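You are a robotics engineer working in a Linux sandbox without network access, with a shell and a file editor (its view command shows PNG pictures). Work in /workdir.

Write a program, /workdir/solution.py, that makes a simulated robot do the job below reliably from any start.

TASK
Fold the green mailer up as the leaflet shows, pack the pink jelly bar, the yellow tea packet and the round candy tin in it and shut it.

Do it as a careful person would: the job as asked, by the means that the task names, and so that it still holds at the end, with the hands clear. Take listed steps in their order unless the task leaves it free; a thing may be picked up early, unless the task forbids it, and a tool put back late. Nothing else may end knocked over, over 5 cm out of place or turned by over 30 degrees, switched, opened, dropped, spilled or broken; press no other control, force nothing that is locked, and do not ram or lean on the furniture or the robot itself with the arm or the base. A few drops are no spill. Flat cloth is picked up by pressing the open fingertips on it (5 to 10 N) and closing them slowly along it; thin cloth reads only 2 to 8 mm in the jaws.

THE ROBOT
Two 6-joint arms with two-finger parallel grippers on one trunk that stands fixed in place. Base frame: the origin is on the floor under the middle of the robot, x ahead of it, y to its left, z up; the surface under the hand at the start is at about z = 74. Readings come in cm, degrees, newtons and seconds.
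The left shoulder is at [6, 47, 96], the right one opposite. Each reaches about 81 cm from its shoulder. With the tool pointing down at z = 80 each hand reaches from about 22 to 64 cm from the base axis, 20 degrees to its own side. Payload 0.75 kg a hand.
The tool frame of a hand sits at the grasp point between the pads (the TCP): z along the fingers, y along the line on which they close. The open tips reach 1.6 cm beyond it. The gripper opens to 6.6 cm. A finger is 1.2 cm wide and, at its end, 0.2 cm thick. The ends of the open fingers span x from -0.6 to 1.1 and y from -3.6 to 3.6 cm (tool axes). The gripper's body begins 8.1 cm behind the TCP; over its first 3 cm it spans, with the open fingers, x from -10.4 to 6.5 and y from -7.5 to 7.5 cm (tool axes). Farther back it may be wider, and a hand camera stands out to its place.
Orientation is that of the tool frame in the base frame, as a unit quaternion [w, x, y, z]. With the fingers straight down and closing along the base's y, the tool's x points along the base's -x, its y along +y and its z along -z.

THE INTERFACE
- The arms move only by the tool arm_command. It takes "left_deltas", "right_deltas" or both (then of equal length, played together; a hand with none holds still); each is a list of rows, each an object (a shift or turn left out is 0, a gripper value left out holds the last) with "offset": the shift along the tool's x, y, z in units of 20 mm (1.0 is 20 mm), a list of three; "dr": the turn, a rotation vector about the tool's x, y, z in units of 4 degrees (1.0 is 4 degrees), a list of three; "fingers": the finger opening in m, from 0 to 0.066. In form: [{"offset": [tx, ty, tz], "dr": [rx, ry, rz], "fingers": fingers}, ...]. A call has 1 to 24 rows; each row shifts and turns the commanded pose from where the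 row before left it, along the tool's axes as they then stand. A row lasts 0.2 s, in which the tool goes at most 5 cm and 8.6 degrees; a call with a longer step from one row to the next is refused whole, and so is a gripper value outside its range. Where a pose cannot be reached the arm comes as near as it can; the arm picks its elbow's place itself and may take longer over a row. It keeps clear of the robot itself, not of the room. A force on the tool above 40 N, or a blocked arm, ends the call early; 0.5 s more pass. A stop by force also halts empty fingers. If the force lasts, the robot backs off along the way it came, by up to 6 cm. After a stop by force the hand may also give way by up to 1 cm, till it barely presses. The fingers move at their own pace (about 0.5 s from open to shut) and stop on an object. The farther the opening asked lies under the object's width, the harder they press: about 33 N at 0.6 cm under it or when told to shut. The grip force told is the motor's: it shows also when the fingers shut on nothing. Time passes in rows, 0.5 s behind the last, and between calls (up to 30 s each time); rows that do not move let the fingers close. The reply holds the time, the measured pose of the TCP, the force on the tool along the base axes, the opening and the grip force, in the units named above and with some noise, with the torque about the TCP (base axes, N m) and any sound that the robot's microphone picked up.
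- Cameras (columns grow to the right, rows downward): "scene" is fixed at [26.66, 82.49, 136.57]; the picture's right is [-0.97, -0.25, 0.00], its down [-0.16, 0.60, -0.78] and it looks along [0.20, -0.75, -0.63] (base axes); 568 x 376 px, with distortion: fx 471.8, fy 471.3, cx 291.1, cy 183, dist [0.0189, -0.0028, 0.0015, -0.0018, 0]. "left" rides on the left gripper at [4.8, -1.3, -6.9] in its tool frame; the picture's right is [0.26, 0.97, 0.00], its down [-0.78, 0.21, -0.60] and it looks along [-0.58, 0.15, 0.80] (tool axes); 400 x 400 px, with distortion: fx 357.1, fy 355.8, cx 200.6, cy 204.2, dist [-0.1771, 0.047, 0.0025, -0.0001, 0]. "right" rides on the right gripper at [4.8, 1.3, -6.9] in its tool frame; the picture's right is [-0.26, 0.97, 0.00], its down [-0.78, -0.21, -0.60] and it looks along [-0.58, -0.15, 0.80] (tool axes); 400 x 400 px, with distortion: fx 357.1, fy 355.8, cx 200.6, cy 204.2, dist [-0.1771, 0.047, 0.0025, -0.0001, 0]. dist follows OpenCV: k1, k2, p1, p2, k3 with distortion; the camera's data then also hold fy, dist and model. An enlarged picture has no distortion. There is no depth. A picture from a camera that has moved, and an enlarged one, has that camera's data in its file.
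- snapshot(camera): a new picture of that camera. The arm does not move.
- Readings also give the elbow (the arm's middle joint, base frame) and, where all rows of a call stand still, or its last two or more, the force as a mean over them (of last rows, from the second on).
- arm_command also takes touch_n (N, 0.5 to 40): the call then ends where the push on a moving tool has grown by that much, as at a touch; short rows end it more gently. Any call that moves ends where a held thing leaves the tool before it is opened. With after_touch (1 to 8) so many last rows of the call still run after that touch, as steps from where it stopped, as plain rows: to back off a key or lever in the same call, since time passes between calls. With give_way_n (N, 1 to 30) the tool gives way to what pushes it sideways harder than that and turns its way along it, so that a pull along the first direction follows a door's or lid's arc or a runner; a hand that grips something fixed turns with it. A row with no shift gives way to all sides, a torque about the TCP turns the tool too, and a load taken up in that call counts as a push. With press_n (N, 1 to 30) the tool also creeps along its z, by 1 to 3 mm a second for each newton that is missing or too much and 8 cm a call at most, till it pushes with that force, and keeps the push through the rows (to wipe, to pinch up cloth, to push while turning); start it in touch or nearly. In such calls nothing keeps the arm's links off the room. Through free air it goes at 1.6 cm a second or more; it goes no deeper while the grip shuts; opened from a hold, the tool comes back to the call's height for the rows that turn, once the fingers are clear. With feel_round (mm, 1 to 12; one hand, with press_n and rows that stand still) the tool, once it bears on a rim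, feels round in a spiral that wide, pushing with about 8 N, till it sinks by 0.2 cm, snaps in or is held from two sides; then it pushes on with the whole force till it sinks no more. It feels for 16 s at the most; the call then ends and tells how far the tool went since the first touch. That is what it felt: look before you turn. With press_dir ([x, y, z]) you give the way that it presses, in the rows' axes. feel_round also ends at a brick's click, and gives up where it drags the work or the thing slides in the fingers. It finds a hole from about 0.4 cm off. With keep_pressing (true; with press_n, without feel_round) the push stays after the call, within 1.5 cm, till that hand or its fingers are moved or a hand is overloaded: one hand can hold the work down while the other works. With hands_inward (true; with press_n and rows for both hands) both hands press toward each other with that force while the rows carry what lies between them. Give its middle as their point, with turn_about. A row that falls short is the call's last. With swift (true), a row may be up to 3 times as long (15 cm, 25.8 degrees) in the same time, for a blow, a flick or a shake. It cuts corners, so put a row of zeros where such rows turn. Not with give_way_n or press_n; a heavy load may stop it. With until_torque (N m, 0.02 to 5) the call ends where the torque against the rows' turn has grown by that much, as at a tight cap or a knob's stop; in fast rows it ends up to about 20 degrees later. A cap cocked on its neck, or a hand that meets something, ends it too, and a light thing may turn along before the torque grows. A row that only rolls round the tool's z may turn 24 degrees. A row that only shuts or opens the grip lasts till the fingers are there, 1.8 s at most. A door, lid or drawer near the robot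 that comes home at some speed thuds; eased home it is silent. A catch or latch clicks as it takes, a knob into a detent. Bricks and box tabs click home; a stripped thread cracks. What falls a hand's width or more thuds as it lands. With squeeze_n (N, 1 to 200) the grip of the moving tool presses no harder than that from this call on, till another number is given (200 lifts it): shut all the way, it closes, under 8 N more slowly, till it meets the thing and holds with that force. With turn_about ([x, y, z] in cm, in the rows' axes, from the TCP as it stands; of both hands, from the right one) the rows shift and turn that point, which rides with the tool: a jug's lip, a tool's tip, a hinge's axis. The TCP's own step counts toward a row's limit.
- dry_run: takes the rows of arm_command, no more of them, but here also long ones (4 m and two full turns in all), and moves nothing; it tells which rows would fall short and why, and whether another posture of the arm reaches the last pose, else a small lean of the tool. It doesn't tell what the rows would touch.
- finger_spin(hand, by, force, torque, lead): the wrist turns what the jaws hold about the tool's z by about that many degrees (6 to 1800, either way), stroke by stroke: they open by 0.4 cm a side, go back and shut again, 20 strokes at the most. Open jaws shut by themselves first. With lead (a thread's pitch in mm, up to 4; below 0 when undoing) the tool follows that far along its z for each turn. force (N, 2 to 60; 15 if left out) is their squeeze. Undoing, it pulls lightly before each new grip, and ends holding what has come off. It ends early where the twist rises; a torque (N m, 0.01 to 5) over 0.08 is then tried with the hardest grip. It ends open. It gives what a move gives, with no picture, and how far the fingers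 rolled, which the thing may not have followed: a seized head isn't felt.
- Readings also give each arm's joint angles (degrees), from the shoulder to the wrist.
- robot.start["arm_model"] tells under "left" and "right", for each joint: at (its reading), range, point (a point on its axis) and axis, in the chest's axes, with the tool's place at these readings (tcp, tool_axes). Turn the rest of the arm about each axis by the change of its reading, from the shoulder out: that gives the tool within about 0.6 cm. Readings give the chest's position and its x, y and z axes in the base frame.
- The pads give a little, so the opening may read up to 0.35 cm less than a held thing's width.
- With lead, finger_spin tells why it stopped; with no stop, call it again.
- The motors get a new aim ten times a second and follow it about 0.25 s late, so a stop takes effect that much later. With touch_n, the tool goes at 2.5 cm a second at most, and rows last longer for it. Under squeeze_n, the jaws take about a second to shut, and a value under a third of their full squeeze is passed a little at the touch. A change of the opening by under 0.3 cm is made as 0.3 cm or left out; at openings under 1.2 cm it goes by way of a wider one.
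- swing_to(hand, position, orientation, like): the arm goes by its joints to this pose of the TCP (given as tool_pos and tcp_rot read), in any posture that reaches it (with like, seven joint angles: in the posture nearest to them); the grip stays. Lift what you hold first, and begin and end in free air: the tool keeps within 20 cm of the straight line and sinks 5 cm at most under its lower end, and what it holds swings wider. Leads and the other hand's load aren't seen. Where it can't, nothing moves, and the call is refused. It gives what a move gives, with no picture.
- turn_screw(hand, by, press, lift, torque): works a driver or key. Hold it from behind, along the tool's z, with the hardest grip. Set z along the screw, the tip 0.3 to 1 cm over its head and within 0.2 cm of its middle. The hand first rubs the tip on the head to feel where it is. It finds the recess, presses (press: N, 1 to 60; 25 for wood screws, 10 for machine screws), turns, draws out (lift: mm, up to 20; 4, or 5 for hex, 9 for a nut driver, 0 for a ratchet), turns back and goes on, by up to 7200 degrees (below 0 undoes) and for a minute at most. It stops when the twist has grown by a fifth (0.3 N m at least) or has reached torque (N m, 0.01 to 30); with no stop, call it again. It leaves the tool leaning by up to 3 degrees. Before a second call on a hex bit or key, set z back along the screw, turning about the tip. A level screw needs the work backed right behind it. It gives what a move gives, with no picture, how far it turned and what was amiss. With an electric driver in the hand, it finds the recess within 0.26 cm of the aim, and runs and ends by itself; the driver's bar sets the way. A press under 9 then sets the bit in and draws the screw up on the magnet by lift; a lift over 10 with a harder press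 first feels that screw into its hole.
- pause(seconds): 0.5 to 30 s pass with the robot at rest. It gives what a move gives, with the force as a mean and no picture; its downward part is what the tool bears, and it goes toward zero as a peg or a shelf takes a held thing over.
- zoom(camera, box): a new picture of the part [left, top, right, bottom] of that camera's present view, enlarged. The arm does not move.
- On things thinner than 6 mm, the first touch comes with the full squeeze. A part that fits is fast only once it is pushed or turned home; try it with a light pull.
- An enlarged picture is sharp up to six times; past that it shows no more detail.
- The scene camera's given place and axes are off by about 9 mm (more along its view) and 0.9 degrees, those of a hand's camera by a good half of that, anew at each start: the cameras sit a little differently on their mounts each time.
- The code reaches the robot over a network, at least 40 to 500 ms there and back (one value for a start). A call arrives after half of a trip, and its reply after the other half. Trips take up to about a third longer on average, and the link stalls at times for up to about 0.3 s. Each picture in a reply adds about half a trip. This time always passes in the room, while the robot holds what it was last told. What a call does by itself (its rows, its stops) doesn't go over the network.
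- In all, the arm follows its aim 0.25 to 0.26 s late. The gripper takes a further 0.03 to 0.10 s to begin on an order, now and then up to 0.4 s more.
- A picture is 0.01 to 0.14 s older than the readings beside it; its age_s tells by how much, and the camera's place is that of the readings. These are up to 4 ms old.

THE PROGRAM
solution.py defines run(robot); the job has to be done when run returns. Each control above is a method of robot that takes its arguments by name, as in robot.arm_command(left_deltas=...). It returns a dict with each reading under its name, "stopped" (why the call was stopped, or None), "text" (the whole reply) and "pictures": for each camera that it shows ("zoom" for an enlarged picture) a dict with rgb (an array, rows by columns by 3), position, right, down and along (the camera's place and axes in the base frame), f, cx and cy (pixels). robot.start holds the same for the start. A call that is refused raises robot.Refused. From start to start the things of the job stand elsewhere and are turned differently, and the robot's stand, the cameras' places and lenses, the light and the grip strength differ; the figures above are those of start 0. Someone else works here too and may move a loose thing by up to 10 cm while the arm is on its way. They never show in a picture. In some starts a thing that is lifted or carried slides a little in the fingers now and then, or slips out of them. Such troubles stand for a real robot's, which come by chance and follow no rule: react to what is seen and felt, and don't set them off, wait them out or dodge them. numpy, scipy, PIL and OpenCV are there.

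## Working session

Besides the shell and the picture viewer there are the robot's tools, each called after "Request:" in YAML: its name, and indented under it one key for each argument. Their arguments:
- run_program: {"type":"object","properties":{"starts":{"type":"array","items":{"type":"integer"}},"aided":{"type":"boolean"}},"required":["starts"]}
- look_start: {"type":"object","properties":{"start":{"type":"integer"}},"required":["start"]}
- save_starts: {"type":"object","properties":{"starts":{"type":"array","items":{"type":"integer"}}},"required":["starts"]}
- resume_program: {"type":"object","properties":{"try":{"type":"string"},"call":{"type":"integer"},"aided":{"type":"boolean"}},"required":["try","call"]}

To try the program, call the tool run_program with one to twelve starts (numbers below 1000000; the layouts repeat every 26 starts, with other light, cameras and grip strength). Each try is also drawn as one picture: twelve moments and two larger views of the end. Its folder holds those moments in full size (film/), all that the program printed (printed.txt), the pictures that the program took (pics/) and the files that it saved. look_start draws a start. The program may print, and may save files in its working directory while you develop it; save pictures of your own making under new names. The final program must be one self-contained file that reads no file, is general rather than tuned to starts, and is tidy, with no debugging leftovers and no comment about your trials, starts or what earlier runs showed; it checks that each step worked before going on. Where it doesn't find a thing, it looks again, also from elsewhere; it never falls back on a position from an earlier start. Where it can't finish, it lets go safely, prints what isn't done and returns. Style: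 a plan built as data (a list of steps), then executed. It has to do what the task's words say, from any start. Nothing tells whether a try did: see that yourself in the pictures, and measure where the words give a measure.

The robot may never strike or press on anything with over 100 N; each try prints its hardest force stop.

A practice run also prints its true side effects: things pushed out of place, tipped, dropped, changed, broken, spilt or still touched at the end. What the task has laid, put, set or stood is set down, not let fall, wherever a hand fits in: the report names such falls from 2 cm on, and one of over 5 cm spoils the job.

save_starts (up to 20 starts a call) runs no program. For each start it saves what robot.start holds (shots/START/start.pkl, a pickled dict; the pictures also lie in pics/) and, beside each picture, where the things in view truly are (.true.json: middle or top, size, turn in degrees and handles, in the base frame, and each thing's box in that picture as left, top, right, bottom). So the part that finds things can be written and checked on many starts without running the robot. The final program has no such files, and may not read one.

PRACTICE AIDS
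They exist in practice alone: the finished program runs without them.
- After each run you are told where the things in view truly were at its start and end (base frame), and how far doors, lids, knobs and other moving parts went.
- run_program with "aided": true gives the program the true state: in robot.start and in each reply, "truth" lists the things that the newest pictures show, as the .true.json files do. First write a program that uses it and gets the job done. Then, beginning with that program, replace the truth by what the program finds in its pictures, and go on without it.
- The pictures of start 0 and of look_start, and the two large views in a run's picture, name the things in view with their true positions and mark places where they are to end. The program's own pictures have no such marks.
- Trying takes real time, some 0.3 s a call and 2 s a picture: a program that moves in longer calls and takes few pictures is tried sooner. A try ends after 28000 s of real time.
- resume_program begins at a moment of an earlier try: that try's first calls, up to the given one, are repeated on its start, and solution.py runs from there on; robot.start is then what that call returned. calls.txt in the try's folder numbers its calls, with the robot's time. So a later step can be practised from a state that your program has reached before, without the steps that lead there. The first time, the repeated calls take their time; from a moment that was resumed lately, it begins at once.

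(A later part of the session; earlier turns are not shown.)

```bash
cd /workdir && ls && wc -l src/*.py && cat mk.sh s.sh d.sh
```

```text
c.sh
cal.pkl
callib.py
d.sh
devlib.py
e.sh
f.sh
g.sh
kin.txt
kin_a.txt
kin_b.txt
known.pkl
known.py
l.sh
lat.py
lg.sh
loc.py
localsim.py
looklib.py
mk.sh
mont.py
old
pics
rect.py
rep.py
runs
s.sh
shots
solution.py
src
start0
t_all.py
t_b.py
t_c10.py
t_c11.py
t_c3.py
t_c4.py
t_c5.py
t_c6.py
t_c7.py
t_c8.py
t_c9.py
t_cal.py
t_cal2.py
t_cb.py
t_ear.py
t_f1.py
t_f2.py
t_flick.py
t_fr.py
t_g1.py
t_h2.py
t_h3.py
t_h4.py
t_h5.py
t_hh.py
t_i1.py
t_i2.py
t_i3.py
t_k2.py
t_k3.py
t_kin.py
t_l1.py
t_l2.py
t_l3.py
t_l4.py
t_lay.py
t_mv.py
t_ph.py
t_r3.py
t_r4.py
t_roll.py
t_room.py
t_room2.py
t_s1.py
t_s2.py
t_s4.py
t_slot.py
t_st.py
t_top.py
t_v1.py
t_v10.py
t_v11.py
t_v12.py
t_v2.py
t_v3.py
t_v4.py
t_v5.py
t_v6.py
t_v7.py
t_v8.py
t_v9.py
t_x.py
tx.sh
v
x_flick.py
   128 src/arm.py
   316 src/cell.py
   257 src/dev.py
   173 src/fit.py
   149 src/look.py
   162 src/model.py
   187 src/motion.py
   345 src/ops.py
   507 src/task.py
   353 src/vision.py
  2577 total
#!/bin/bash
# usage: ./mk.sh "arguments of develop()"   or   ./mk.sh final
cd /workdir/src
if [ "$1" = final ]; then cat arm.py model.py motion.py cell.py vision.py fit.py look.py ops.py task.py > ../solution.py; exit; fi
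cat arm.py model.py motion.py cell.py vision.py fit.py look.py ops.py task.py dev.py $2 > ../solution.py
printf "\n\ndef run(robot):\n    develop(robot, $1)\n" >> ../solution.py
#!/bin/bash
# s.sh RUN [width]: troubles and retries of each start
for d in /workdir/runs/$1*; do echo "## ${d##*/} $(grep -c '^[0-9]' $d/log.txt) steps $(grep '^[0-9]' $d/log.txt | tail -1 | grep -o 't=.*cpu=[0-9]*')"; grep -v -E '^(miss|found|end)| x1 ' $d/log.txt | sed "s/Stopped('stopped in row \([0-9]*\) (\(.\)[a-z]* hand): the force on the tool passed.*n[o]* \[/40N \2 row \1 [/; s/Trouble(//; s/'//g; s/ t=.*cpu=[0-9]*//; s/the //g; s/, play, follow//; s/\[verify, verify\]//; s/  */ /g" | cut -c1-${2:-130}; done
#!/bin/bash
# d.sh RUN step [first last lines] [width]
sed -n "/^== $2 /,/^== $(($2+1)) /p" /workdir/runs/$1/detail.txt | grep -v -E '^(left|right)_|^chest|^ *$|^time|^stop|^picture|^==' | sed 's/\[\([0-9]*\)\.[0-9], \([0-9-]*\)\.[0-9], 74..\] \(-*[0-9]*\)\.0 /@\1,\2,\3 /; s/stopped in row \([0-9]*\).*no\(t\|\) [^w]*\(\[[^]]*\] \(w\|\[\)\)/row \1 \3/; s/^\([0-9]*\) [0-9.]* /\1 /' | /workdir/c.sh ${5:-150} | sed -n "${3:-1},${4:-200}p"
```

```bash
cd /workdir && cat src/task.py
```

```text
class Packer(Lookout):
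    """The steps of the job. Each begins from the mailer as last seen, so it can be tried again."""

    def __init__(self, robot):
        super().__init__(robot)
        self.attempt = 0
        self.style = None
        self.front_rest = 0
        self.items = {}

    def press(self, hand, k, force):
        self.play(press_on(hand, k, force))
        self.staying.add(hand)

    def lift(self, hand):
        self.play(lift_off(hand, self.keys[hand]))
        self.staying.discard(hand)

    def taking(self, hand, style):
        return pinch(hand, style, self.front_rest if self.holder else self.folds["front"])

    def take(self, hand, style):
        self.play(self.taking(hand, style))
        self.holder, self.style, self.front_rest = hand, style, self.folds["front"]
        self.folds["front"] = max(self.front_rest, HELD)
        self.staying.add(hand)
        self.check_grip()
        self.look()
        self.regrip(hand)

    def check_grip(self):
        arm, (thin, thick) = self.arms[self.holder], (0.1, 0.5) if self.style else (0.55, 1.25)
        if arm.grip < 15:
            self.arms.take(self.robot.pause(seconds=1))
        if not thin < arm.width < thick or arm.grip < 15:
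            raise Trouble(f"the {self.holder} hand has no grip on the mailer")

    def release(self):
        if self.holder:
            self.play(let_go(self.holder, self.keys[self.holder]))
            self.staying.discard(self.holder)
            self.holder, self.folds["front"] = None, self.front_rest

    def with_front(self, angle):
        """The holding hand's key that has the front wall at this angle."""
        k = self.keys[self.holder]
        x, _, z = key_pose(k)[:3, 1]
        return k if self.fixed else about_front(k, angle - np.degrees(np.arctan2(x, z)) % 180)

    def set_front(self, angle):
        if not self.fixed and gap(key_pose(self.keys[self.holder]), key_pose(self.with_front(angle)))[1] > 1.5:
            self.follow(self.holder, [self.with_front(angle)], turn=3, rest=True)
            self.folds["front"] = angle

    def fitting(self, hand, styles):
        """Those of these ways to pinch the mailer in which the hand is clear of its other panels."""
        card = self.card_points(front=HELD)
        gaps = [self.clearance(hand, self.box @ key_pose(grip_key(hand, style)), 3.8, card) for style in styles]
        return [style for style, clear in zip(styles, gaps) if clear >= min(max(gaps), 0.4)]

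    def best_place(self, moves, hands):
        """Where these hands, keeping their places on the mailer, should draw it for these moves; and the room there."""
        grips = {hand: self.keys[hand] for hand in hands}
        return self.spot([to(hand, k) for hand, k in grips.items()] + moves, grips)

    def bring(self, moves, followed=False):
        """With the hand that grips it, bring the mailer to where these moves have room; says whether it moved."""
        hands = [self.holder, other(self.holder)][:1 + followed]
        place, _ = self.best_place(moves, hands)
        if np.all(place == self.place()):
            return False
        self.drag(place, hands)
        return True

    def leave_for(self, moves):
        """Where a hand holds the mailer: bring it to where these moves have room, and let go."""
        if self.holder:
            self.bring(let_go(self.holder, self.keys[self.holder]) + moves)
            self.release()
            self.look()

    def pressing(self, hand, points, place):
        """The best way to press flat card at one of these points and draw it to a place: its room, hand and moves."""
        card, way, options = self.card_points(), self.way_to(place), []
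        flat, raised = KDTree(card[card[:, 2] < TABLE_Z + 0.6]), card[card[:, 2] > TABLE_Z + 1]
        for n, ((x, y), lean) in enumerate(product(points, (12, 27, 40))):
            k = mirror(key((x, y, 0), 0, (5, lean)), side_of(hand))
            pose, moves = self.box @ key_pose(moved(k, UP)), press_on(hand, k, 9)
            barred = flat.query(apply(self.box, k[POINT]))[0] > 1.2 or self.clearance(hand, pose, 0, raised) < 0.4
            options.append((min(self.hand_rooms(hand, moves, way).min(), 1.5) - n / 40 - 99 * barred, hand, moves))
        return max(options)

    def slide(self, place):
        """Draw the mailer toward a place with a fingertip of each hand, or else of one."""
        pressings = [self.pressing(hand, DRAW_BY, place) for hand in HANDS]
        if min(pressings)[0] < -0.4:
            place = np.r_[place[:2], self.place()[2]]
            pressings = [max(self.pressing(hand, ((3, 0), (-1.5, 0)), place) for hand in HANDS)]
        for _, _, moves in pressings:
            self.play(moves)
        self.drag(place, [hand for _, hand, _ in pressings], 0)
        for _, hand, _ in pressings:
            self.lift(hand)
        self.look()

    def make_room(self, moves):
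        """Leave the mailer standing free where these moves have room."""
        def merit(option):
            taking = self.taking(*option)
            here, there = self.room(taking), self.spot(taking + moves, {option[0]: grip_key(*option)})[1]
            return min(4 * here, here + 0.5, there, 1.8) - options.index(option) / 60

        self.leave_for(moves)
        for slack in (0.3, 0.6, 1.0):
            if self.room(moves) >= min(1.3, self.spot(moves)[1]) - slack:
                break
            options = [(hand, style) for hand in HANDS for style in self.fitting(hand, LEANING + UPRIGHT)]
            best = max(options, key=merit)
            if self.room(self.taking(*best)) < -0.3:
                self.slide(self.spot(self.taking("left", *UPRIGHT[:1]))[0])
            else:
                self.take(*best)
                self.leave_for(moves)

    def hold(self, hand, work, styles, wall=HELD):
        """Have this hand hold the mailer in one of these ways, with the front wall at this angle, at a place where
        the moves that work(grip) gives have room."""
        def working(k):
            return [along(hand, [k])] + work(k)

        jobs = {style: working(grip_key(hand, style, wall)) for style in self.fitting(hand, styles)}
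        rooms = {style: min(self.spot([to(hand, grip_key(hand, style))] + job)[1], 1.6) for style, job in jobs.items()}
        style = max(jobs, key=lambda style: rooms[style] - styles.index(style) / 12)
        taking, enough = self.taking(hand, style), min(rooms[style] - 0.4, 0.6)
        if self.holder != hand or self.style not in styles or self.best_place(working(self.with_front(wall)), [hand])[1] < enough:
            self.leave_for(taking + jobs[style])
            if self.room(taking) < 0.6 or self.spot(taking[-1:] + jobs[style], {hand: grip_key(hand, style)})[1] < enough:
                self.make_room(taking + jobs[style])
                self.make_room(taking)
            self.take(hand, style)
        self.check_grip()
        self.regrip(hand)
        moved_it = self.bring(working(self.with_front(wall)))
        self.set_front(wall)
        if moved_it:
            self.look()

    def work(self, holder, moves, styles):
        """Hold the mailer and make these moves, which are worked out anew from the last look."""
        self.hold(holder, moves, styles)
        self.play(moves(self.keys[holder]))

    def explore(self):
        for hand in HANDS:
            self.arms.settle(hand)
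        views = [View(self.robot.snapshot(camera=name)["pictures"][name]) for name in ("scene", *HANDS)]
        place, seen = find_blank(views, (38, 5), 28, range(-180, 180, 4))
        if seen < 300:
            for hand in HANDS:
                self.park(hand)
            raise Trouble("the flat mailer is not found")
        self.box = standing(place)
        self.leaflet_x = max(59, self.card_points()[:, 0].max())
        views = self.calibrate(11 + 2 * self.attempt)
        self.table_x, self.leaflet_x, self.board = survey(views, self.box)
        self.things["board"] = apply(self.board, slab(BOARD))

    def start_front(self):
        push, down = (12, 2.5) if self.folds["front"] > 6 else ((12, 5), (13, 3.5), (13, 6.5))[self.attempt % 3]
        moves = press_on("left", HOLD_FLAT, 18) + flick_front(push, down) + press_on("left", HOLD_FRONT, 15) + crease_front()
        for enough in (1.2, 0.6, 0.3, 0):
            place, _ = self.spot(moves, None, range(-5, 21, 5), enough)
            if np.all(place == self.place()):
                break
            self.slide(place)
        self.press("left", HOLD_FLAT, 22)
        self.look()
        self.play(flick_front(push, down))
        self.lift("left")

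    def crease_front(self):
        self.press("left", HOLD_FRONT, 15)
        self.look()
        self.play(crease_front())
        self.lift("left")

    def raise_back(self):
        self.hold("right", lambda grip: under_lid(grip) + press_on("right", HOLD_BACK, 15) + raise_back(),
                  LEANING, self.folds["front"] + 8)
        self.play(under_lid(self.keys["right"]))
        self.release()
        self.press("right", HOLD_BACK, 15)
        self.play(raise_back())
        self.lift("right")

    def crease_back(self):
        def creasing(lean):
            return [to("right", back_key(112, lean)), along("right", [back_key(160, lean)])]

        rest, hold = self.folds["back"], press_on("right", HOLD_STRIP, 16)
        self.make_room(hold + lay_back(rest) + creasing(40) + ease_back())
        self.press("right", HOLD_STRIP, 16)
        self.play(lay_back(self.folds["back"]))
        self.staying.add("left")
        self.lift("right")
        self.look({"back": 145})
        start = self.folds["back"]
        lean = max((32, 40, 48, 24, 56), key=lambda lean: min(self.room(creasing(lean)), 1))
        self.play([to("right", back_key(start - 25, lean)), along("right", [back_key(start, lean)], step=1.0)])
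        with suppress(Stopped):
            for stage in range(1, 12):
                self.follow("right", [back_key(start + 3 * stage, lean, min(4 + 1.5 * stage, 20))] * 2, step=1.0)
                tip = apply(inverse(self.box) @ self.arms["right"].true, cuboid((-0.35, 0.85), (-0.2, 0.2), TIP[2:]))
                pressed = np.degrees(np.arctan2(tip[:, 2] - CARD, tip[:, 0] - 5.15)).max()
                if pressed > 157 + 2 * self.attempt or np.linalg.norm(self.arms["right"].force) > 30:
                    break
        self.follow("right", [back_key(start, lean), back_key(start - 25, lean)], step=1.0)
        self.press("right", HOLD_STRIP, 16)
        self.play(ease_back())
        self.staying.discard("left")
        self.lift("right")
        self.folds.update({"left back ear": -20, "right back ear": -20})

    def fold_ears(self, hand):
        def moves(_):
            ears = [(end, self.folds[wall], self.folds[f"{hand} {wall} ear"]) for end, wall in ((1, "back"), (-1, "front"))]
            return sum((fold_ear(hand, end, HELD if end < 0 else wall, ear) for end, wall, ear in ears if ear < 84), [])

        self.work(other(hand), moves, LEANING)

    def start_side(self, side):
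        """Roll the mailer onto this side's strip, which starts the outer wall's fold."""
        def moves(grip):
            return rock("left", grip, side_of(side), 62 + 3 * min(self.attempt, 3))

        if min(self.folds[ear] for ear in ears(side)) < 60:
            self.fold_ears(side)
        wall = min((self.front_rest if self.holder else self.folds["front"]) + 4, HELD)
        self.hold("left", moves, UPRIGHT if side == "left" else LEANING, wall)
        self.make_way("left", [], self.card_points()[::9] + 14 * UP)
        self.play(moves(self.keys["left"]))

    def roll_side(self, hand):
        outer, slope = np.cumsum([self.folds[f"{hand} {part}"] for part in ("outer", "top", "inner")])[[0, 2]]
        first, then = (raise_strip(hand), curl_strip(hand)) if slope < 125 else (take_curled(hand, outer, slope), [])
        if self.folds["back"] < 87:
            first = right_back(hand, self.folds["back"]) + first
        rest = then + roll_strip(hand) + close_strip(hand) + seat_tab(hand) + leave_strip(hand)
        whole = self.spot([to(other(hand), grip_key(other(hand), *ASIDE))] + first + rest)[1] > 0.4
        self.hold(other(hand), lambda _: first + rest * int(whole), ASIDE)
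        self.play(first)
        if not whole:
            self.bring(rest, followed=True)
        self.arms.text = ""
        self.play(then + roll_strip(hand))
        for opening in (0.8, 0.7, 0.85, 0.8):
            with suppress(Stopped):
                self.play(close_strip(hand))
                if self.arms[hand].width < 1.2:
                    self.play(seat_tab(hand, opening))
            if "click" in self.arms.text:
                break
            self.play(lower_strip(hand, self.arms[hand].width + 0.3))
        self.play(leave_strip(hand))

    def open_lid(self):
        self.work("left", lambda _: open_lid("right", self.folds["lid"]), ASIDE + LEANING[:3])

    def fold_flap(self):
        self.work("left", lambda _: fold_flap("right", self.folds["lid"]), BY_SIDE)

    def bend_wing(self, hand):
        def moves(_):
            return bend_wing(hand, self.folds["lid"], self.folds[hand + " wing"])

        self.hold(other(hand), lambda grip: moves(grip) + fold_wing(hand, self.folds["lid"]), BY_SIDE)
        self.play(moves(None))

    def fold_wing(self, hand):
        self.work(other(hand), lambda _: fold_wing(hand, self.folds["lid"], self.folds[hand + " wing"]), BY_SIDE)

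    def shut_lid(self):
        def tip():
            return tip_lid("left", self.folds["lid"], self.folds["flap"])

        for hand in HANDS:
            if self.folds[hand + " wing"] < 82:
                self.fold_wing(hand)
                self.look({hand + " wing": 92})
        rest = shut_lid("left") + press_lid("left")
        self.hold("right", lambda grip: let_go("right", grip) + tip() + rest, BY_SIDE)
        self.play(tip())
        self.release()
        self.folds.update(lid=25, flap=124)
        self.park("right")
        self.play(rest)

    def level_at(self, point):
        """The height of what a thing at this point would stand on."""
        if np.all(np.abs(apply(inverse(self.board), point)[:2]) < np.array(BOARD[:2]) / 2):
            return TABLE_Z + BOARD[2]
        return TABLE_Z + CARD * np.all(np.abs(apply(inverse(self.box), point)[:2]) < (5.15, 7.6))

    def note(self, view, name, near, span):
        """Look for an item in a view and keep its pose; says whether it is there."""
        pose = find_item(view, name, near, span, self.level_at(near))
        if pose is not None and pose[2, 3] != self.level_at(pose[:3, 3]):
            pose = find_item(view, name, pose[:3, 3], 4, self.level_at(pose[:3, 3]))
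        if pose is not None:
            self.items[name] = pose
            self.things[name] = apply(pose, slab(ITEMS[name]))
        return pose is not None

    def find(self, name):
        """Look from above: over the board, on the way to the mailer, and round them; says whether the item is seen."""
        board, box = self.board[:3, 3], self.box[:3, 3]
        round_board = [board + shift for shift in ((-10, 0, 0), (10, 0, 0), (0, -12, 0))]
        for target, first in product((board, (board + box) / 2, box, *round_board), (0, 5)):
            with suppress(Trouble):
                self.turn_to("right", target, FROM_ABOVE[first:])
                view = self.shot("right")
                for neighbour in set(ITEMS) - set(self.packed) - {name}:
                    self.note(view, neighbour, target, 20)
                if self.note(view, name, target, 20):
                    return True
        return False

    def grasp(self, name):
        """The hand's pose for the best of the ways to take an item."""
        arm, size = self.arms["right"], ITEMS[name]
        cloud = np.vstack([self.card_points(), *(points for thing, points in self.things.items() if thing not in (name, "board"))])
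        options = []
        for turn, tilt in product(range(0, 360, 20 if name == "candy tin" else 180), (0, -10, 10, -18, 18)):
            hold = frame(rx(np.radians(tilt)), (0, 0, 0.4 + abs(tilt) / 20)) @ key_pose(item_key(0, 0, -0.4, 0))
            pose = self.items[name] @ frame(rz(np.radians(turn))) @ hold
            if all(arm.allows(arm.kin.solve(frame(p=up * UP) @ pose), OPEN) for up in (0, 8)):
                twist = abs(np.degrees(arm.kin.solve(pose)[5]))
                clear = min(self.clearance("right", pose, min(size[1] + 2.2, OPEN), cloud), 0.8)
                options.append((clear - abs(tilt) / 20 - (twist / 160) ** 4 - gap(arm.true, pose)[1] / 600, pose))
        if not options:
            raise Trouble(f"the {name} is out of reach")
        return max(options, key=lambda option: option[0])[1]

    def pick(self, name):
        """Come down on an item, looking at it on the way, and lift it."""
        arm, size = self.arms["right"], ITEMS[name]
        self.idle.discard("right")
        pose = self.grasp(name)
        for _ in range(5):
            self.reach("right", frame(p=5 * UP) @ pose, OPEN)
            if not self.note(self.shot("right"), name, self.items[name][:3, 3], 5) and not self.find(name):
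                raise Trouble(f"the {name} is gone")
            pose = self.grasp(name)
            if np.all(np.array(gap(arm.true, frame(p=5 * UP) @ pose)) < (1.5, 22)):
                break
        else:
            raise Trouble(f"the {name} does not lie still")
        opening = min(size[1] + 2.2, OPEN)
        self.arms.play({"right": line(arm.true, frame(p=2.5 * UP) @ pose, 1.5) + line(frame(p=2.5 * UP) @ pose, pose, 1.0)},
                       {"right": opening})
        self.arms.play({"right": [pose] * 2}, {"right": 0}, rest=False, squeeze_n=10 if name == "candy tin" else 4.5)
        for _ in range(3):
            if arm.width > size[1] + 0.1:
                self.arms.take(self.robot.pause(seconds=1))
        self.things.pop(name)
        self.arms.play({"right": line(pose, frame(p=2.5 * UP) @ pose, 1.3)}, rest=False)

    def check_held(self, name):
        if not -0.7 < self.arms["right"].width - ITEMS[name][1] < 0.5:
            raise Trouble(f"the {name} is not in the hand")

    def carry_in(self, name, y, level):
        size = ITEMS[name]
        self.pick(name)
        self.check_held(name)
        body = apply(inverse(key_pose(item_key(0, 0, 0, 0))), block(size))
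        self.load["right"] = hull_planes(body), body
        self.staying.add("right")
        self.look()
        for move in put_in(size, y, level):
            if self.arms["right"].opening == 0:
                self.check_held(name)
            self.play([move])
        self.load.clear()
        self.staying.discard("right")

    def inside(self, pose):
        return pose is not None and np.all(np.abs(apply(inverse(self.box), pose[:3, 3])[:2]) < (3.2, 6.2))

    def seen_inside(self, name, level):
        self.turn_to("right", self.box[:3, 3], FROM_ABOVE)
        return self.inside(find_item(self.shot("right"), name, self.box[:3, 3], 8, TABLE_Z + level))

    def pack(self, name, y, level):
        if name not in self.packed:
            self.make_room(put_in(ITEMS[name], y, level) + pinch("left", *BY_SIDE))
            if not self.find(name):
                raise Trouble(f"the {name} is not found")
            if not self.inside(self.items[name]):
                self.carry_in(name, y, level)
            self.packed.append(name)
        if not self.seen_inside(name, level) and self.find(name) and not self.inside(self.items[name]):
            self.packed.remove(name)
            raise Trouble(f"the {name} lies outside the mailer")
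        self.things.pop(name, None)

    def check(self, goal):
        """Look at the folds that a step should have made; gives what is amiss, or None."""
        for ways in (LOOKS, LOOKS[::-1]):
            self.look({name: expected for name, (expected, _, _) in goal.items()}, ways)
            faults = [name for name, (_, low, high) in goal.items() if not low <= self.folds[name] <= high]
            if not faults:
                break
        else:
            return f"the {faults[0]} panel stands at {self.folds[faults[0]]:.0f} degrees"
        for side in HANDS:
            if f"{side} top" in goal:
                self.fixed |= {name: goal[name][0] for name in locked(side)} | dict.fromkeys(["front", "back", *ears(side)], 90)
                self.folds |= self.fixed
                self.front_rest = 90

    def back_off(self, hand):
        """Open the fingers a little and draw the hand away from whatever it touches."""
        arm = self.arms[hand]
        start, inward = arm.true, unit((arm.kin.shoulder - arm.true[:3, 3]) * [1, 1, 0])
        for shift in (UP - 6 * start[:3, 2], 6 * UP, 5 * UP + 3 * inward, 5 * UP + (3, 0, 0)):
            with suppress(Trouble):
                self.arms.play({hand: [start] * 3 + line(start, frame(p=shift) @ start, 1.5)},
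                               {hand: arm.width + 2}, squeeze_n=200)
                break
        self.idle.add(hand)

    def let_all_go(self):
        for hand in sorted(set(HANDS) - self.idle, key=lambda hand: hand in self.staying):
            self.back_off(hand)
        if self.holder:
            self.holder, self.folds["front"] = None, self.front_rest
        self.staying.clear()
        self.load.clear()


def locked(side):
    """A side wall that has not locked springs back, so its outer panel tells."""
    return {f"{side} outer": (90, 83, 98), f"{side} top": (81, -10, 125), f"{side} inner": (98, -10, 135)}


def ears(side, least=83):
    return {f"{side} {wall} ear": (89, least, 125) for wall in ("front", "back")}


def started(side):
    return {f"{side} outer": (25, 16, 100)} | ears(side, 60)


# Each step: what it does, its method and arguments, and the folds that must be seen after it (expected, least, most).
PLAN = [
    ("find the mailer and the board", Packer.explore, (), {}),
    ("start the front wall's fold", Packer.start_front, (), {"front": (23, 16, 110)}),
    ("fold the front wall up", Packer.crease_front, (), {"front": (77, 62, 100)}),
    ("start the back wall's fold", Packer.raise_back, (), {"back": (40, 28, 100)}),
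    ("fold the back wall up", Packer.crease_back, (), {"back": (89, 82, 97)}),
    ("fold the left ears in", Packer.fold_ears, ("left",), ears("left")),
    ("fold the right ears in", Packer.fold_ears, ("right",), ears("right")),
    ("start the right side wall's fold", Packer.start_side, ("right",), started("right")),
    ("roll the right side wall in and lock it", Packer.roll_side, ("right",), locked("right")),
    ("lean the lid back", Packer.open_lid, (), {"lid": (-14, -30, -6)}),
    ("start the left side wall's fold", Packer.start_side, ("left",), started("left")),
    ("roll the left side wall in and lock it", Packer.roll_side, ("left",), locked("left")),
    ("pack the jelly bar", Packer.pack, ("jelly bar", 2.8, CARD), {}),
    ("pack the tea packet", Packer.pack, ("tea packet", -2.3, CARD), {}),
    ("pack the candy tin", Packer.pack, ("candy tin", 0, 2.1), {}),
    ("fold the flap in", Packer.fold_flap, (), {"flap": (57, 40, 80)}),
    ("start the right wing's fold", Packer.bend_wing, ("right",), {"right wing": (43, 30, 110)}),
    ("fold the right wing in", Packer.fold_wing, ("right",), {"right wing": (92, 84, 115)}),
    ("start the left wing's fold", Packer.bend_wing, ("left",), {"left wing": (43, 30, 110)}),
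    ("fold the left wing in", Packer.fold_wing, ("left",), {"left wing": (92, 84, 115)}),
    ("shut the lid", Packer.shut_lid, (), {"lid": (90, 85, 100), "flap": (88, 80, 130)}),
]


def carry_out(packer, step, arguments, goal):
    """Try a step a few times; gives what was amiss the last time, or None once it has worked."""
    for packer.attempt in range(7):
        try:
            if packer.attempt and packer.board is not None and not packer.check(goal) and goal:
                return None
            step(packer, *arguments)
            if goal and (fault := packer.check(goal)):
                raise Trouble(fault)
            return None
        except (Trouble, packer.robot.Refused) as trouble:
            amiss = trouble
            packer.let_all_go()
    return amiss


def run(robot):
    packer = Packer(robot)
    for number, (_, *step) in enumerate(PLAN):
        if amiss := carry_out(packer, *step):
            print(f"Stopped: {amiss}. Not done: " + "; ".join(words for words, *_ in PLAN[number:]) + ".")
            break
    for hand in HANDS:
        with suppress(Trouble):
            packer.park(hand)
```

```bash
cd /workdir && cat t_kin.py && cat src/dev.py | sed -n 1,257p
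```

```text
"""Kinematic dry run of the whole plan: python t_kin.py [layouts...]"""
import sys,pickle,time,os
from devlib import *
import devlib as D
from t_b import things
KNOWN=pickle.load(open('known.pkl','rb')) if os.path.exists('known.pkl') else {}
class Stub:
    class Refused(Exception): pass
    def __init__(s,lay): s.start=pickle.load(open(f'shots/{lay}/start.pkl','rb'))
    def pause(s,seconds): return None
class KArms(Arms):
    def take(s,r): pass
    def settle(s,hand): pass
    def play(s,paths,openings=None,pushes=None,rest=True,free=False,**o):
        n=max(map(len,paths.values())); s.c.sim+=0.2*n+0.9+0.6*rest; s.text+='click'
        for k in range(n):
            for h,path in paths.items():
                a=s.arm[h]; q=a.solve(path[min(k,len(path)-1)])
                if q is None: raise Trouble(f'{h} does not reach')
                d=np.degrees(q); g=list(np.atleast_1d((openings or {}).get(h,a.opening))); w=g[min(k,len(g)-1)]
                if not off_body(h,a.kin.pose(q),w): raise Trouble(f'{h} keep-out')
                if d[1]>70 or abs(d[3])>175 or abs(d[5])>175 or d[4]>126: raise Stopped(f'{h} limit {d.round()}')
                if np.abs(d-np.degrees(a.q))[[3,5]].max()>(200 if free else 50) or (d[4]<5 and not free): raise Stopped(f'{h} singular {d.round()}')
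                a.q=q; a.pose=a.kin.pose(q); a.opening=w; a.width=max(w,s.c.held if h=='right' else 0)
            if k%2==0 or k==n-1:
                l=s.arm['left']; dist=s.c.hand_gap()
                if dist<s.c.near[0]: s.c.near=(dist,s.c.number)
class Kin(Packer):
    def __init__(s,lay,rng):
        super().__init__(Stub(lay)); s.arms=KArms(s.robot); s.arms.c=s; s.lay=lay; s.sim=100; s.near=(9,0); s.notes=[]; s.held=0; s.over=[]; s.takes=[]; s.rest=66; s.rng=rng; s.number=0
    def hand_gap(s):
        best=9
        for h in HANDS:
            a=s.arms[h]; loc=apply(inverse(a.true),s.arm_points(other(h))); loc=loc[(np.abs(loc-[-2.5,0,-9])<[13,11,14]).all(axis=1)]
            if len(loc): best=min(best,*[(loc@p[:,:3].T+p[:,3]).max(axis=1).min() for p in hand_shape(h,round(a.opening))[0]])
        return best
    def explore(s):
        s.T=t=things(s.lay); m=t['green mailer']; b=t.get('preserves board') or t['pink jelly bar']
        s.box=standing((*m['centre'][:2],m['yaw']+90)); x=s.card_points()[:,0]
        s.board=standing((*b['centre'][:2],b['yaw'])); s.table_x,s.leaflet_x=KNOWN.get(s.lay,(x.min(),max(59,x.max())))
        for h in HANDS: s.arms[h].offset=np.radians(s.rng.normal(0,1,6)*[.7,.2,.3,2.5,.7,2.5])
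        s.things['board']=apply(s.board,slab(BOARD))
        for h in HANDS: s.reach(h,s.tour(h,11)[-1],OPEN)
    def shot(s,h): s.sim+=.3
    def estimate(s,views,expected):
        s.folds|=expected
        if expected.get('front')==77: s.rest=s.folds['front']=s.rng.uniform(63,72)
        if expected.get('back')==89: s.folds['back']=s.rng.uniform(83,90)
        return 0
    def release(s):
        super().release()
        if not s.fixed and s.folds['front']>50: s.folds['front']=s.rest
    def seen_inside(s,name,level): s.turn_to('right',s.box[:3,3],FROM_ABOVE); return True
    def check_grip(s): pass
    def check_held(s,name): pass
    def note(s,view,name,near,span):
        t=s.T.get(ITEMNAME[name])
        if t is None: t={'centre':s.board[:3,3]+[0,0,1.8],'yaw':0}
        s.items[name]=frame(rz(np.radians(t['yaw'])),(*t['centre'][:2],t['centre'][2]-0.9)); s.things[name]=apply(s.items[name],slab(ITEMS[name])); return True
    def drag(s,place,*a):
        ov=s.card_room(s.way_to(place)[1:])[2].min()/4
        if ov<-0.05: s.over.append(f'{s.number}:board{ov:.1f}')
        super().drag(place,*a); s.notes.append(f'{s.number}d' if s.holder else f's{len(a[0])}')
        if not s.holder: s.box=standing(s.place()+s.rng.normal(0,1,3)*[.3,.3,2])
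    def spot(s,moves,*a):
        p,r=super().spot(moves,*a); s.last_room=r
        return p,r
    why=Lab.why
    def play(s,moves):
        r=s.room(moves) if moves else 9
        if r<-0.1 and (s.low is None or r<s.low[1]): s.low=(s.number,round(r,1),s.why(s.place(),moves,0))
        super().play(moves)
    def take(s,h,k,*a):
        super().take(h,k,*a); s.notes.append('t'); s.takes.append(f'{s.number}{h[0]}{(LEANING+UPRIGHT+ASIDE+BY_SIDE).index(k)}'); s.box=standing(s.place()+s.rng.normal(0,1,3)*[.2,.2,.7])
def dry(lay,last=99,seed=0):
    c=Kin(lay,np.random.default_rng(seed)); out=[]; t0=time.process_time()
    for c.number,(words,step,args,goal) in enumerate(PLAN[:last+1]):
        c.low=None
        if os.environ.get('SHOVE') and c.number>1 and c.rng.random()<0.3:
            c.release()
            for _ in range(99):
                p=c.place()+c.rng.uniform(-1,1,3)*[8,8,20]
                if c.card_room(p[None]).min()>0: break
            else: p=c.place()
            c.box=standing(p); out.append(f'~{c.number}')
            for h in HANDS:
                a=c.arms[h]; a.q=a.solve(c.HOME[h]); a.pose=a.kin.pose(a.q); a.opening=OPEN; c.idle.add(h)
        for c.attempt in range(3):
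            try:
                getattr(c,step.__name__)(*args); goal and c.check(goal); break
            except Trouble as e:
                out.append(f'!{c.number}:{str(e)[:44]}@{[f.name for f in traceback.extract_tb(e.__traceback__)][1:4][-2:]}'.replace("'",'').replace('the ',''))
                c.let_all_go()
        else: out.append('FAILED'); break
        if c.low: out.append(f'{c.number}:{c.low[1]}({c.low[2]})')
    print(lay,f'sim{c.sim:.0f} cpu{time.process_time()-t0:.0f} gap{c.near[0]:.1f}@{c.near[1]}',''.join(n for n in c.notes if n[0]=='s'),f"d{sum(n[-1]=='d' for n in c.notes)} t{c.notes.count('t')}",','.join(c.takes) if os.environ.get('TAKES') else '',' '.join(dict.fromkeys(out+c.over)),flush=True)
    return c
if __name__=='__main__':
    last=int(os.environ.get('LAST',99))
    for lay in map(int,sys.argv[1:] or range(26)): dry(lay%26,last,lay)


import glob, pickle, sys, time, traceback
LOG = []
LOCAL = False


class Spy:
    """Development only: records every call."""
    def __init__(self, robot):
        self.r = robot
        self.start = robot.start
        self.Refused = robot.Refused
        self.last = self.newest = robot.start
        self.n = 0
        self.shots = {}

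    def __getattr__(self, name):
        def call(**kw):
            r = getattr(self.r, name)(**kw)
            self.n += 1; self.newest = r
            if name != 'dry_run': self.last = {**self.last, **r}
            if LOCAL: return r
            if name == 'snapshot':
                self.shots[kw['camera']] = {**self.last, 'pictures': r['pictures']}
            with open('text.txt', 'a') as f: print('---', self.n, name, {k: (len(v) if k.endswith('deltas') else v) for k, v in kw.items()}, r.get('stopped'), '\n' + r['text'], file=f)
            return r
        return call


def truth_box(truth):
    th = {t['name']: t for t in truth}
    m = th['green mailer']
    a = np.radians(m['yaw'] + 90)
    return frame(rz(a), [m['centre'][0], m['centre'][1], TABLE_Z])


def angles(truth):
    found = {t['name'][13:]: t['now'] for t in truth if 'now' in t}
    th = {t['name'][13:]: t for t in truth if 'pivot' in t}
    m = [t for t in truth if t['name'] == 'green mailer']
    if m and m[0]['tilt'] < 2:
        B = inverse(truth_box(truth))
        for wall, e, kids in (('back wall', 1, ('lid', 'left back ear', 'right back ear')), ('front wall', -1, ('left front ear', 'right front ear'))):
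            P = [apply(B, th[k]['pivot']) for k in kids if k in th]
            if wall not in found and P:
                found[wall] = float(np.mean([np.degrees(np.arctan2(p[2] - 0.15, e * p[0] - 5.15)) for p in P]))
    return found


def say(*a):
    with open('log.txt', 'a') as f:
        print(*a, file=f)


def detail(*a):
    if LOCAL: return say(*a)
    with open('detail.txt', 'a') as f:
        print(*a, file=f)


def fine_box(truth):
    P = []; Q = []
    ref = {'back wall': (5.15, 0), 'front wall': (-5.15, 0)}
    for n, s in (('left', 1), ('right', -1)):
        ref.update({n + ' outer wall': (0, s * 8.33)})
    for t in truth:
        if t['name'][13:] in ref: P.append(ref[t['name'][13:]]); Q.append(t['pivot'][:2])
    if len(P) < 3:
        return truth_box(truth)
    P = np.array(P); Q = np.array(Q); p = P - P.mean(0); q = Q - Q.mean(0)
    a = np.arctan2((p[:, 0] * q[:, 1] - p[:, 1] * q[:, 0]).sum(), (p * q).sum())
    return frame(rz(a), [*(Q.mean(0) - rz(a)[:2, :2] @ P.mean(0)), 74])


def brief(truth):
    m = [t for t in truth if t['name'] == 'green mailer']
    s = ' '.join(''.join(w[0] for w in k.split()) + f'={v:.0f}' for k, v in sorted(angles(truth).items()) if abs(v) >= 1)
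    return (f"{m[0]['centre']} {m[0]['yaw']} t{m[0]['tilt']} " if m else '') + s


def zoom_at(robot, cam, p, size):
    d = np.array(p) - cam['position']; z = d @ cam['along']
    u = cam['cx'] + cam['f'] * d @ cam['right'] / z; v = cam['cy'] + cam['f'] * d @ cam['down'] / z
    w = size / 2 * cam['f'] / z
    return robot.zoom(camera='scene', box=[int(max(u - w, 0)), int(max(v - w * .66, 0)), int(min(u + w, 568)), int(min(v + w * .66, 376))])


TRUTHNAME = {'front wall': 'front', 'back wall': 'back', 'lid': 'lid', 'flap': 'flap', 'tuck flap': 'flap'}
for s_ in ('left', 'right'):
    TRUTHNAME.update({s_ + ' front ear': s_ + ' front ear', s_ + ' back ear': s_ + ' back ear', s_ + ' lid wing': s_ + ' wing', s_ + ' outer wall': s_ + ' outer', s_ + ' wall top': s_ + ' top', s_ + ' inner wall': s_ + ' inner'})


ITEMNAME = {'jelly bar': 'pink jelly bar', 'tea packet': 'yellow tea packet', 'candy tin': 'round candy tin'}


class Lab(Packer):
    """Development only: logs, records looks, may use the true state, and saves its state for resuming."""
    MODE = 'truth'
    SKIP = ('robot', 'arms')

    def __init__(self, robot, resume=None):
        np.set_printoptions(precision=2, suppress=True, linewidth=200)
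        super().__init__(Spy(robot))
        self.number, self.shift, self.t0 = 0, np.eye(4), time.process_time()
        self.aided = 'truth' in robot.start
        if resume:
            saved = [pickle.load(open(f, 'rb')) for f in glob.glob(f'/workdir/runs/{resume}*/state*.pkl')]
            state, arms, self.robot.n = min(saved, key=lambda e: abs(e[0]['clock'] - robot.start['time']) + 10 * np.linalg.norm(e[1]['left']['pose'][:3, 3] - robot.start['left_tool_pos']))
            self.__dict__.update({k: v for k, v in state.items() if k not in ('t0', 'aided')})
            for h in HANDS: self.arms[h].__dict__.update({k: v for k, v in arms[h].items()})
            self.arms.take({**robot.start, 'text': ''}) if 'left_tool_pos' in robot.start else None
        else:
            self.cam = {k: v for k, v in robot.start['pictures']['scene'].items() if k != 'rgb'}
        if not LOCAL: pickle.dump(robot.start, open('start.pkl', 'wb'))

    def save(self):
        if LOCAL: return
        if 'left_tool_pos' not in self.robot.newest: self.arms.take(self.robot.pause(seconds=0.5))
        self.clock = self.robot.last['time']
        state = {k: v for k, v in self.__dict__.items() if k not in self.SKIP}
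        pickle.dump((state, {h: {k: v for k, v in self.arms[h].__dict__.items() if k != 'kin'} for h in HANDS}, self.robot.n), open(f'state{self.number}.pkl', 'wb'))

    def truth(self):
        """The true state of all that the hands' newest pictures and an enlarged scene picture show."""
        found = {t['name']: t for r in self.robot.shots.values() if r['time'] == self.robot.last['time'] for t in r.get('truth', [])}
        if not LOCAL: found.update({t['name']: t for t in zoom_at(self.robot, self.cam, self.card_points().mean(axis=0), 46).get('truth', [])})
        else: found = {t['name']: t for t in self.robot.last['truth']}
        return list(found.values())

    def explore(self):
        if not LOCAL:
            super().explore()
            if self.aided:
                self.robot.snapshot(camera='scene'); self.shift = self.box @ inverse(fine_box(self.robot.last['truth']))
                say('miss', self.box[:2, 3] - fine_box(self.robot.last['truth'])[:2, 3], np.degrees(rotvec(self.shift[:3, :3])[2]).round(1))
            say('found', self.place(), self.table_x, self.leaflet_x, self.board[:2, 3], *(np.degrees(self.arms[h].offset).round(1) for h in HANDS))
            return
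        t = self.robot.last['truth']; self.box = fine_box(t); b = [x for x in t if 'board' in x['name']][0]
        for h in HANDS: self.arms.settle(h)
        x = self.card_points()[:, 0]
        self.board, self.table_x, self.leaflet_x = standing((*b['centre'][:2], b['yaw'])), min(x.min(), 20), max(59, x.max())
        self.things['board'] = apply(self.board, slab(BOARD))

    def shot(self, hand):
        if LOCAL: return None
        view = super().shot(hand); view.raw = self.robot.shots[hand]
        return view

    def estimate(self, views, expected):
        prior = self.box, dict(self.folds)
        t = self.truth() if self.aided else []
        if not LOCAL:
            with open('looks.pkl', 'ab') as f:
                pickle.dump(dict(n=self.robot.n, number=self.number, raws={v.hand: v.raw for v in views}, box=prior[0], folds=prior[1], parts=list(expected), expected=expected, fixed=dict(self.fixed), truth=t, shift=self.shift,
                                 staying=set(self.staying), holder=self.holder, by_side=self.style, keys=dict(self.keys)), f)
        true = {TRUTHNAME[k]: v for k, v in angles(t).items()}
        if self.MODE == 'truth':
            self.box = self.shift @ fine_box(t); self.folds.update(expected | true)
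            d = inverse(prior[0]) @ self.box
            detail(self.robot.n, 'LOOK', 'moved', d[:2, 3], round(np.degrees(np.arctan2(d[1, 0], d[0, 0])), 1), brief(t))
            return 0
        misfit = super().estimate(views, expected)
        miss = ''
        if any(x['name'] == 'green mailer' for x in t):
            d = inverse(self.shift @ fine_box(t)) @ self.box
            miss = f"miss {d[:2, 3]} {np.degrees(np.arctan2(d[1, 0], d[0, 0])):.1f} true " + short({k: v or 3 for k, v in true.items() if abs(self.folds[k] - v) > 3})
        detail(self.robot.n, 'LOOK', ''.join(v.hand[0] for v in views), f'm{misfit:.0f}', self.place().round(1), short({k: v for k, v in self.folds.items() if k not in self.fixed}), miss)
        return misfit

    def note(self, view, name, near, span):
        t = [t for t in self.robot.last.get('truth', []) if t['name'] == ITEMNAME[name]]
        if LOCAL:
            self.items[name] = frame(rz(np.radians(t[0]['yaw'])), (*t[0]['centre'][:2], t[0]['centre'][2] - 0.9)); self.things[name] = apply(self.items[name], slab(ITEMS[name]))
            return True
        found = super().note(view, name, near, span)
        with open('items.pkl', 'ab') as f: pickle.dump((self.robot.n, name, near, span, view.raw, t), f)
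        P = self.items.get(name)
        detail(self.robot.n, 'ITEM', name, found and (P[:3, 3], round(np.degrees(np.arctan2(P[1, 0], P[0, 0])))), [(x['centre'], x['yaw']) for x in t])
        return found

    def seen_inside(self, name, level):
        if LOCAL: return True
        seen = super().seen_inside(name, level)
        t = [t for t in self.robot.last.get('truth', []) if t['name'] == ITEMNAME[name]]
        with open('inside.pkl', 'ab') as f: pickle.dump((self.robot.n, name, level, self.box, self.robot.shots['right'], t), f)
        B = inverse(self.box) @ self.shift
        (detail if seen else say)(self.robot.n, 'INSIDE', name, seen, [(apply(B, x['centre']), round(x['yaw'] - self.place()[2]), x.get('tilt')) for x in t])
        return seen

    def log(self, h, tag=''):
        r = self.robot.last
        w = self.arms[h].width / 2; T = inverse(self.box) @ self.arms[h].true; f = self.keys[h][FINGER] if h in self.keys else 0
        detail(self.robot.n, r['time'], tag, h[0], apply(T, TIP + [0, f * w, 0]), f'lag{np.linalg.norm(T[:3, 3] - key_pose(self.keys[h])[:3, 3]):.1f}', f'w{2*w:.2f}/{r[h + "_gripper_force"]:.0f}', np.round(self.box[:3, :3].T @ self.arms[h].force).astype(int), brief(r.get('truth', [])), r.get('touch', ''), 'CLICK' if 'click' in r['text'] else '')
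        if LOCAL: self.robot.r.snap(f'{self.robot.n} {tag}')

    def follow(self, hand, keys, *a, **kw):
        try: super().follow(hand, keys, *a, **kw)
        except Stopped as e: self.log(hand, 'STOP ' + str(e)); detail(self.robot.last['text'][-400:]); raise
        self.log(hand, 'go')

    def travel(self, hand, k):
        super().travel(hand, k); self.log(hand, 'to')

    def reach(self, hand, pose, opening):
        try: super().reach(hand, pose, opening)
        except Trouble as e: detail(self.robot.n, 'REACH', hand, pose[:3, 3], repr(e)); raise
        if self.robot.last.get('touch'): detail('TOUCH on the way', hand, self.robot.last['touch'])

    def park(self, hand):
        super().park(hand); detail(self.robot.n, 'park', hand)

    def slide(self, place):
        detail('slide', self.place(), '->', place); super().slide(place)

    def drag(self, place, *a):
        detail('drag', self.place(), '->', place); super().drag(place, *a); self.log(a[0][0], 'dragged')

    def why(self, p, moves, limit):
        tight = lambda rows, names: [f'{n}{v[0]:.1f}' for n, v in zip(names.split(), rows) if v[0] < limit]
        return ','.join([h[0] + '.' + n for h in HANDS for n in dict.fromkeys(tight(self.hand_rooms(h, moves, p[None]), 'reach j2 pitch roll body leaflet board' + ' edge dig' * 99))] + ['c.' + n for n in tight(self.card_room(p[None]), 'body leaflet board edge')])

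    def spot(self, moves, *a):
        p, room = super().spot(moves, *a)
        if room < 1: detail('spot', p, f'{room:.1f}', self.why(p, moves, 1))
        return p, room

    def let_all_go(self):
        e = sys.exc_info()[1]
        say('  !', self.robot.n, repr(e)[:150], [f.name for f in traceback.extract_tb(e.__traceback__)[1:4]]); detail('TROUBLE', repr(e))
        super().let_all_go()


def short(folds):
    return ' '.join(''.join(w[0] for w in k.split()) + 'l' * (k == 'flap') + f'={v:.0f}' for k, v in folds.items() if abs(v) >= 3)


def develop(robot, resume=None, first=0, last=99, mode='vision', prepare=None):
    Lab.MODE = 'truth' if LOCAL else mode
    c = Lab(robot, resume); amiss = None
    if prepare: prepare(c)
    try:
        for c.number in range(c.number if resume else first, min(last + 1, len(PLAN))):
            words, *step = PLAN[c.number]; step[0] = getattr(Lab, step[0].__name__)
            c.save(); detail('==', c.number, words); n = c.robot.n
            amiss = carry_out(c, *step)
            say(c.number, f'[{n}]', words[:28], 'FAILED' if amiss else f'x{c.attempt + 1}', f"t={c.robot.last['time']:.0f} cpu={time.process_time() - c.t0:.0f}", c.place().round().astype(int), short({k: c.folds[k] for k in step[2]}))
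            if amiss: break
        else:
            c.number += 1; c.save()
        if last >= len(PLAN) - 1 or amiss:
            for h in HANDS:
                with suppress(Trouble): c.park(h)
        if not LOCAL: say('end', brief(c.truth()) if c.aided else short(c.folds))
    except Exception:
        say(traceback.format_exc()[-900:])
    return c
```

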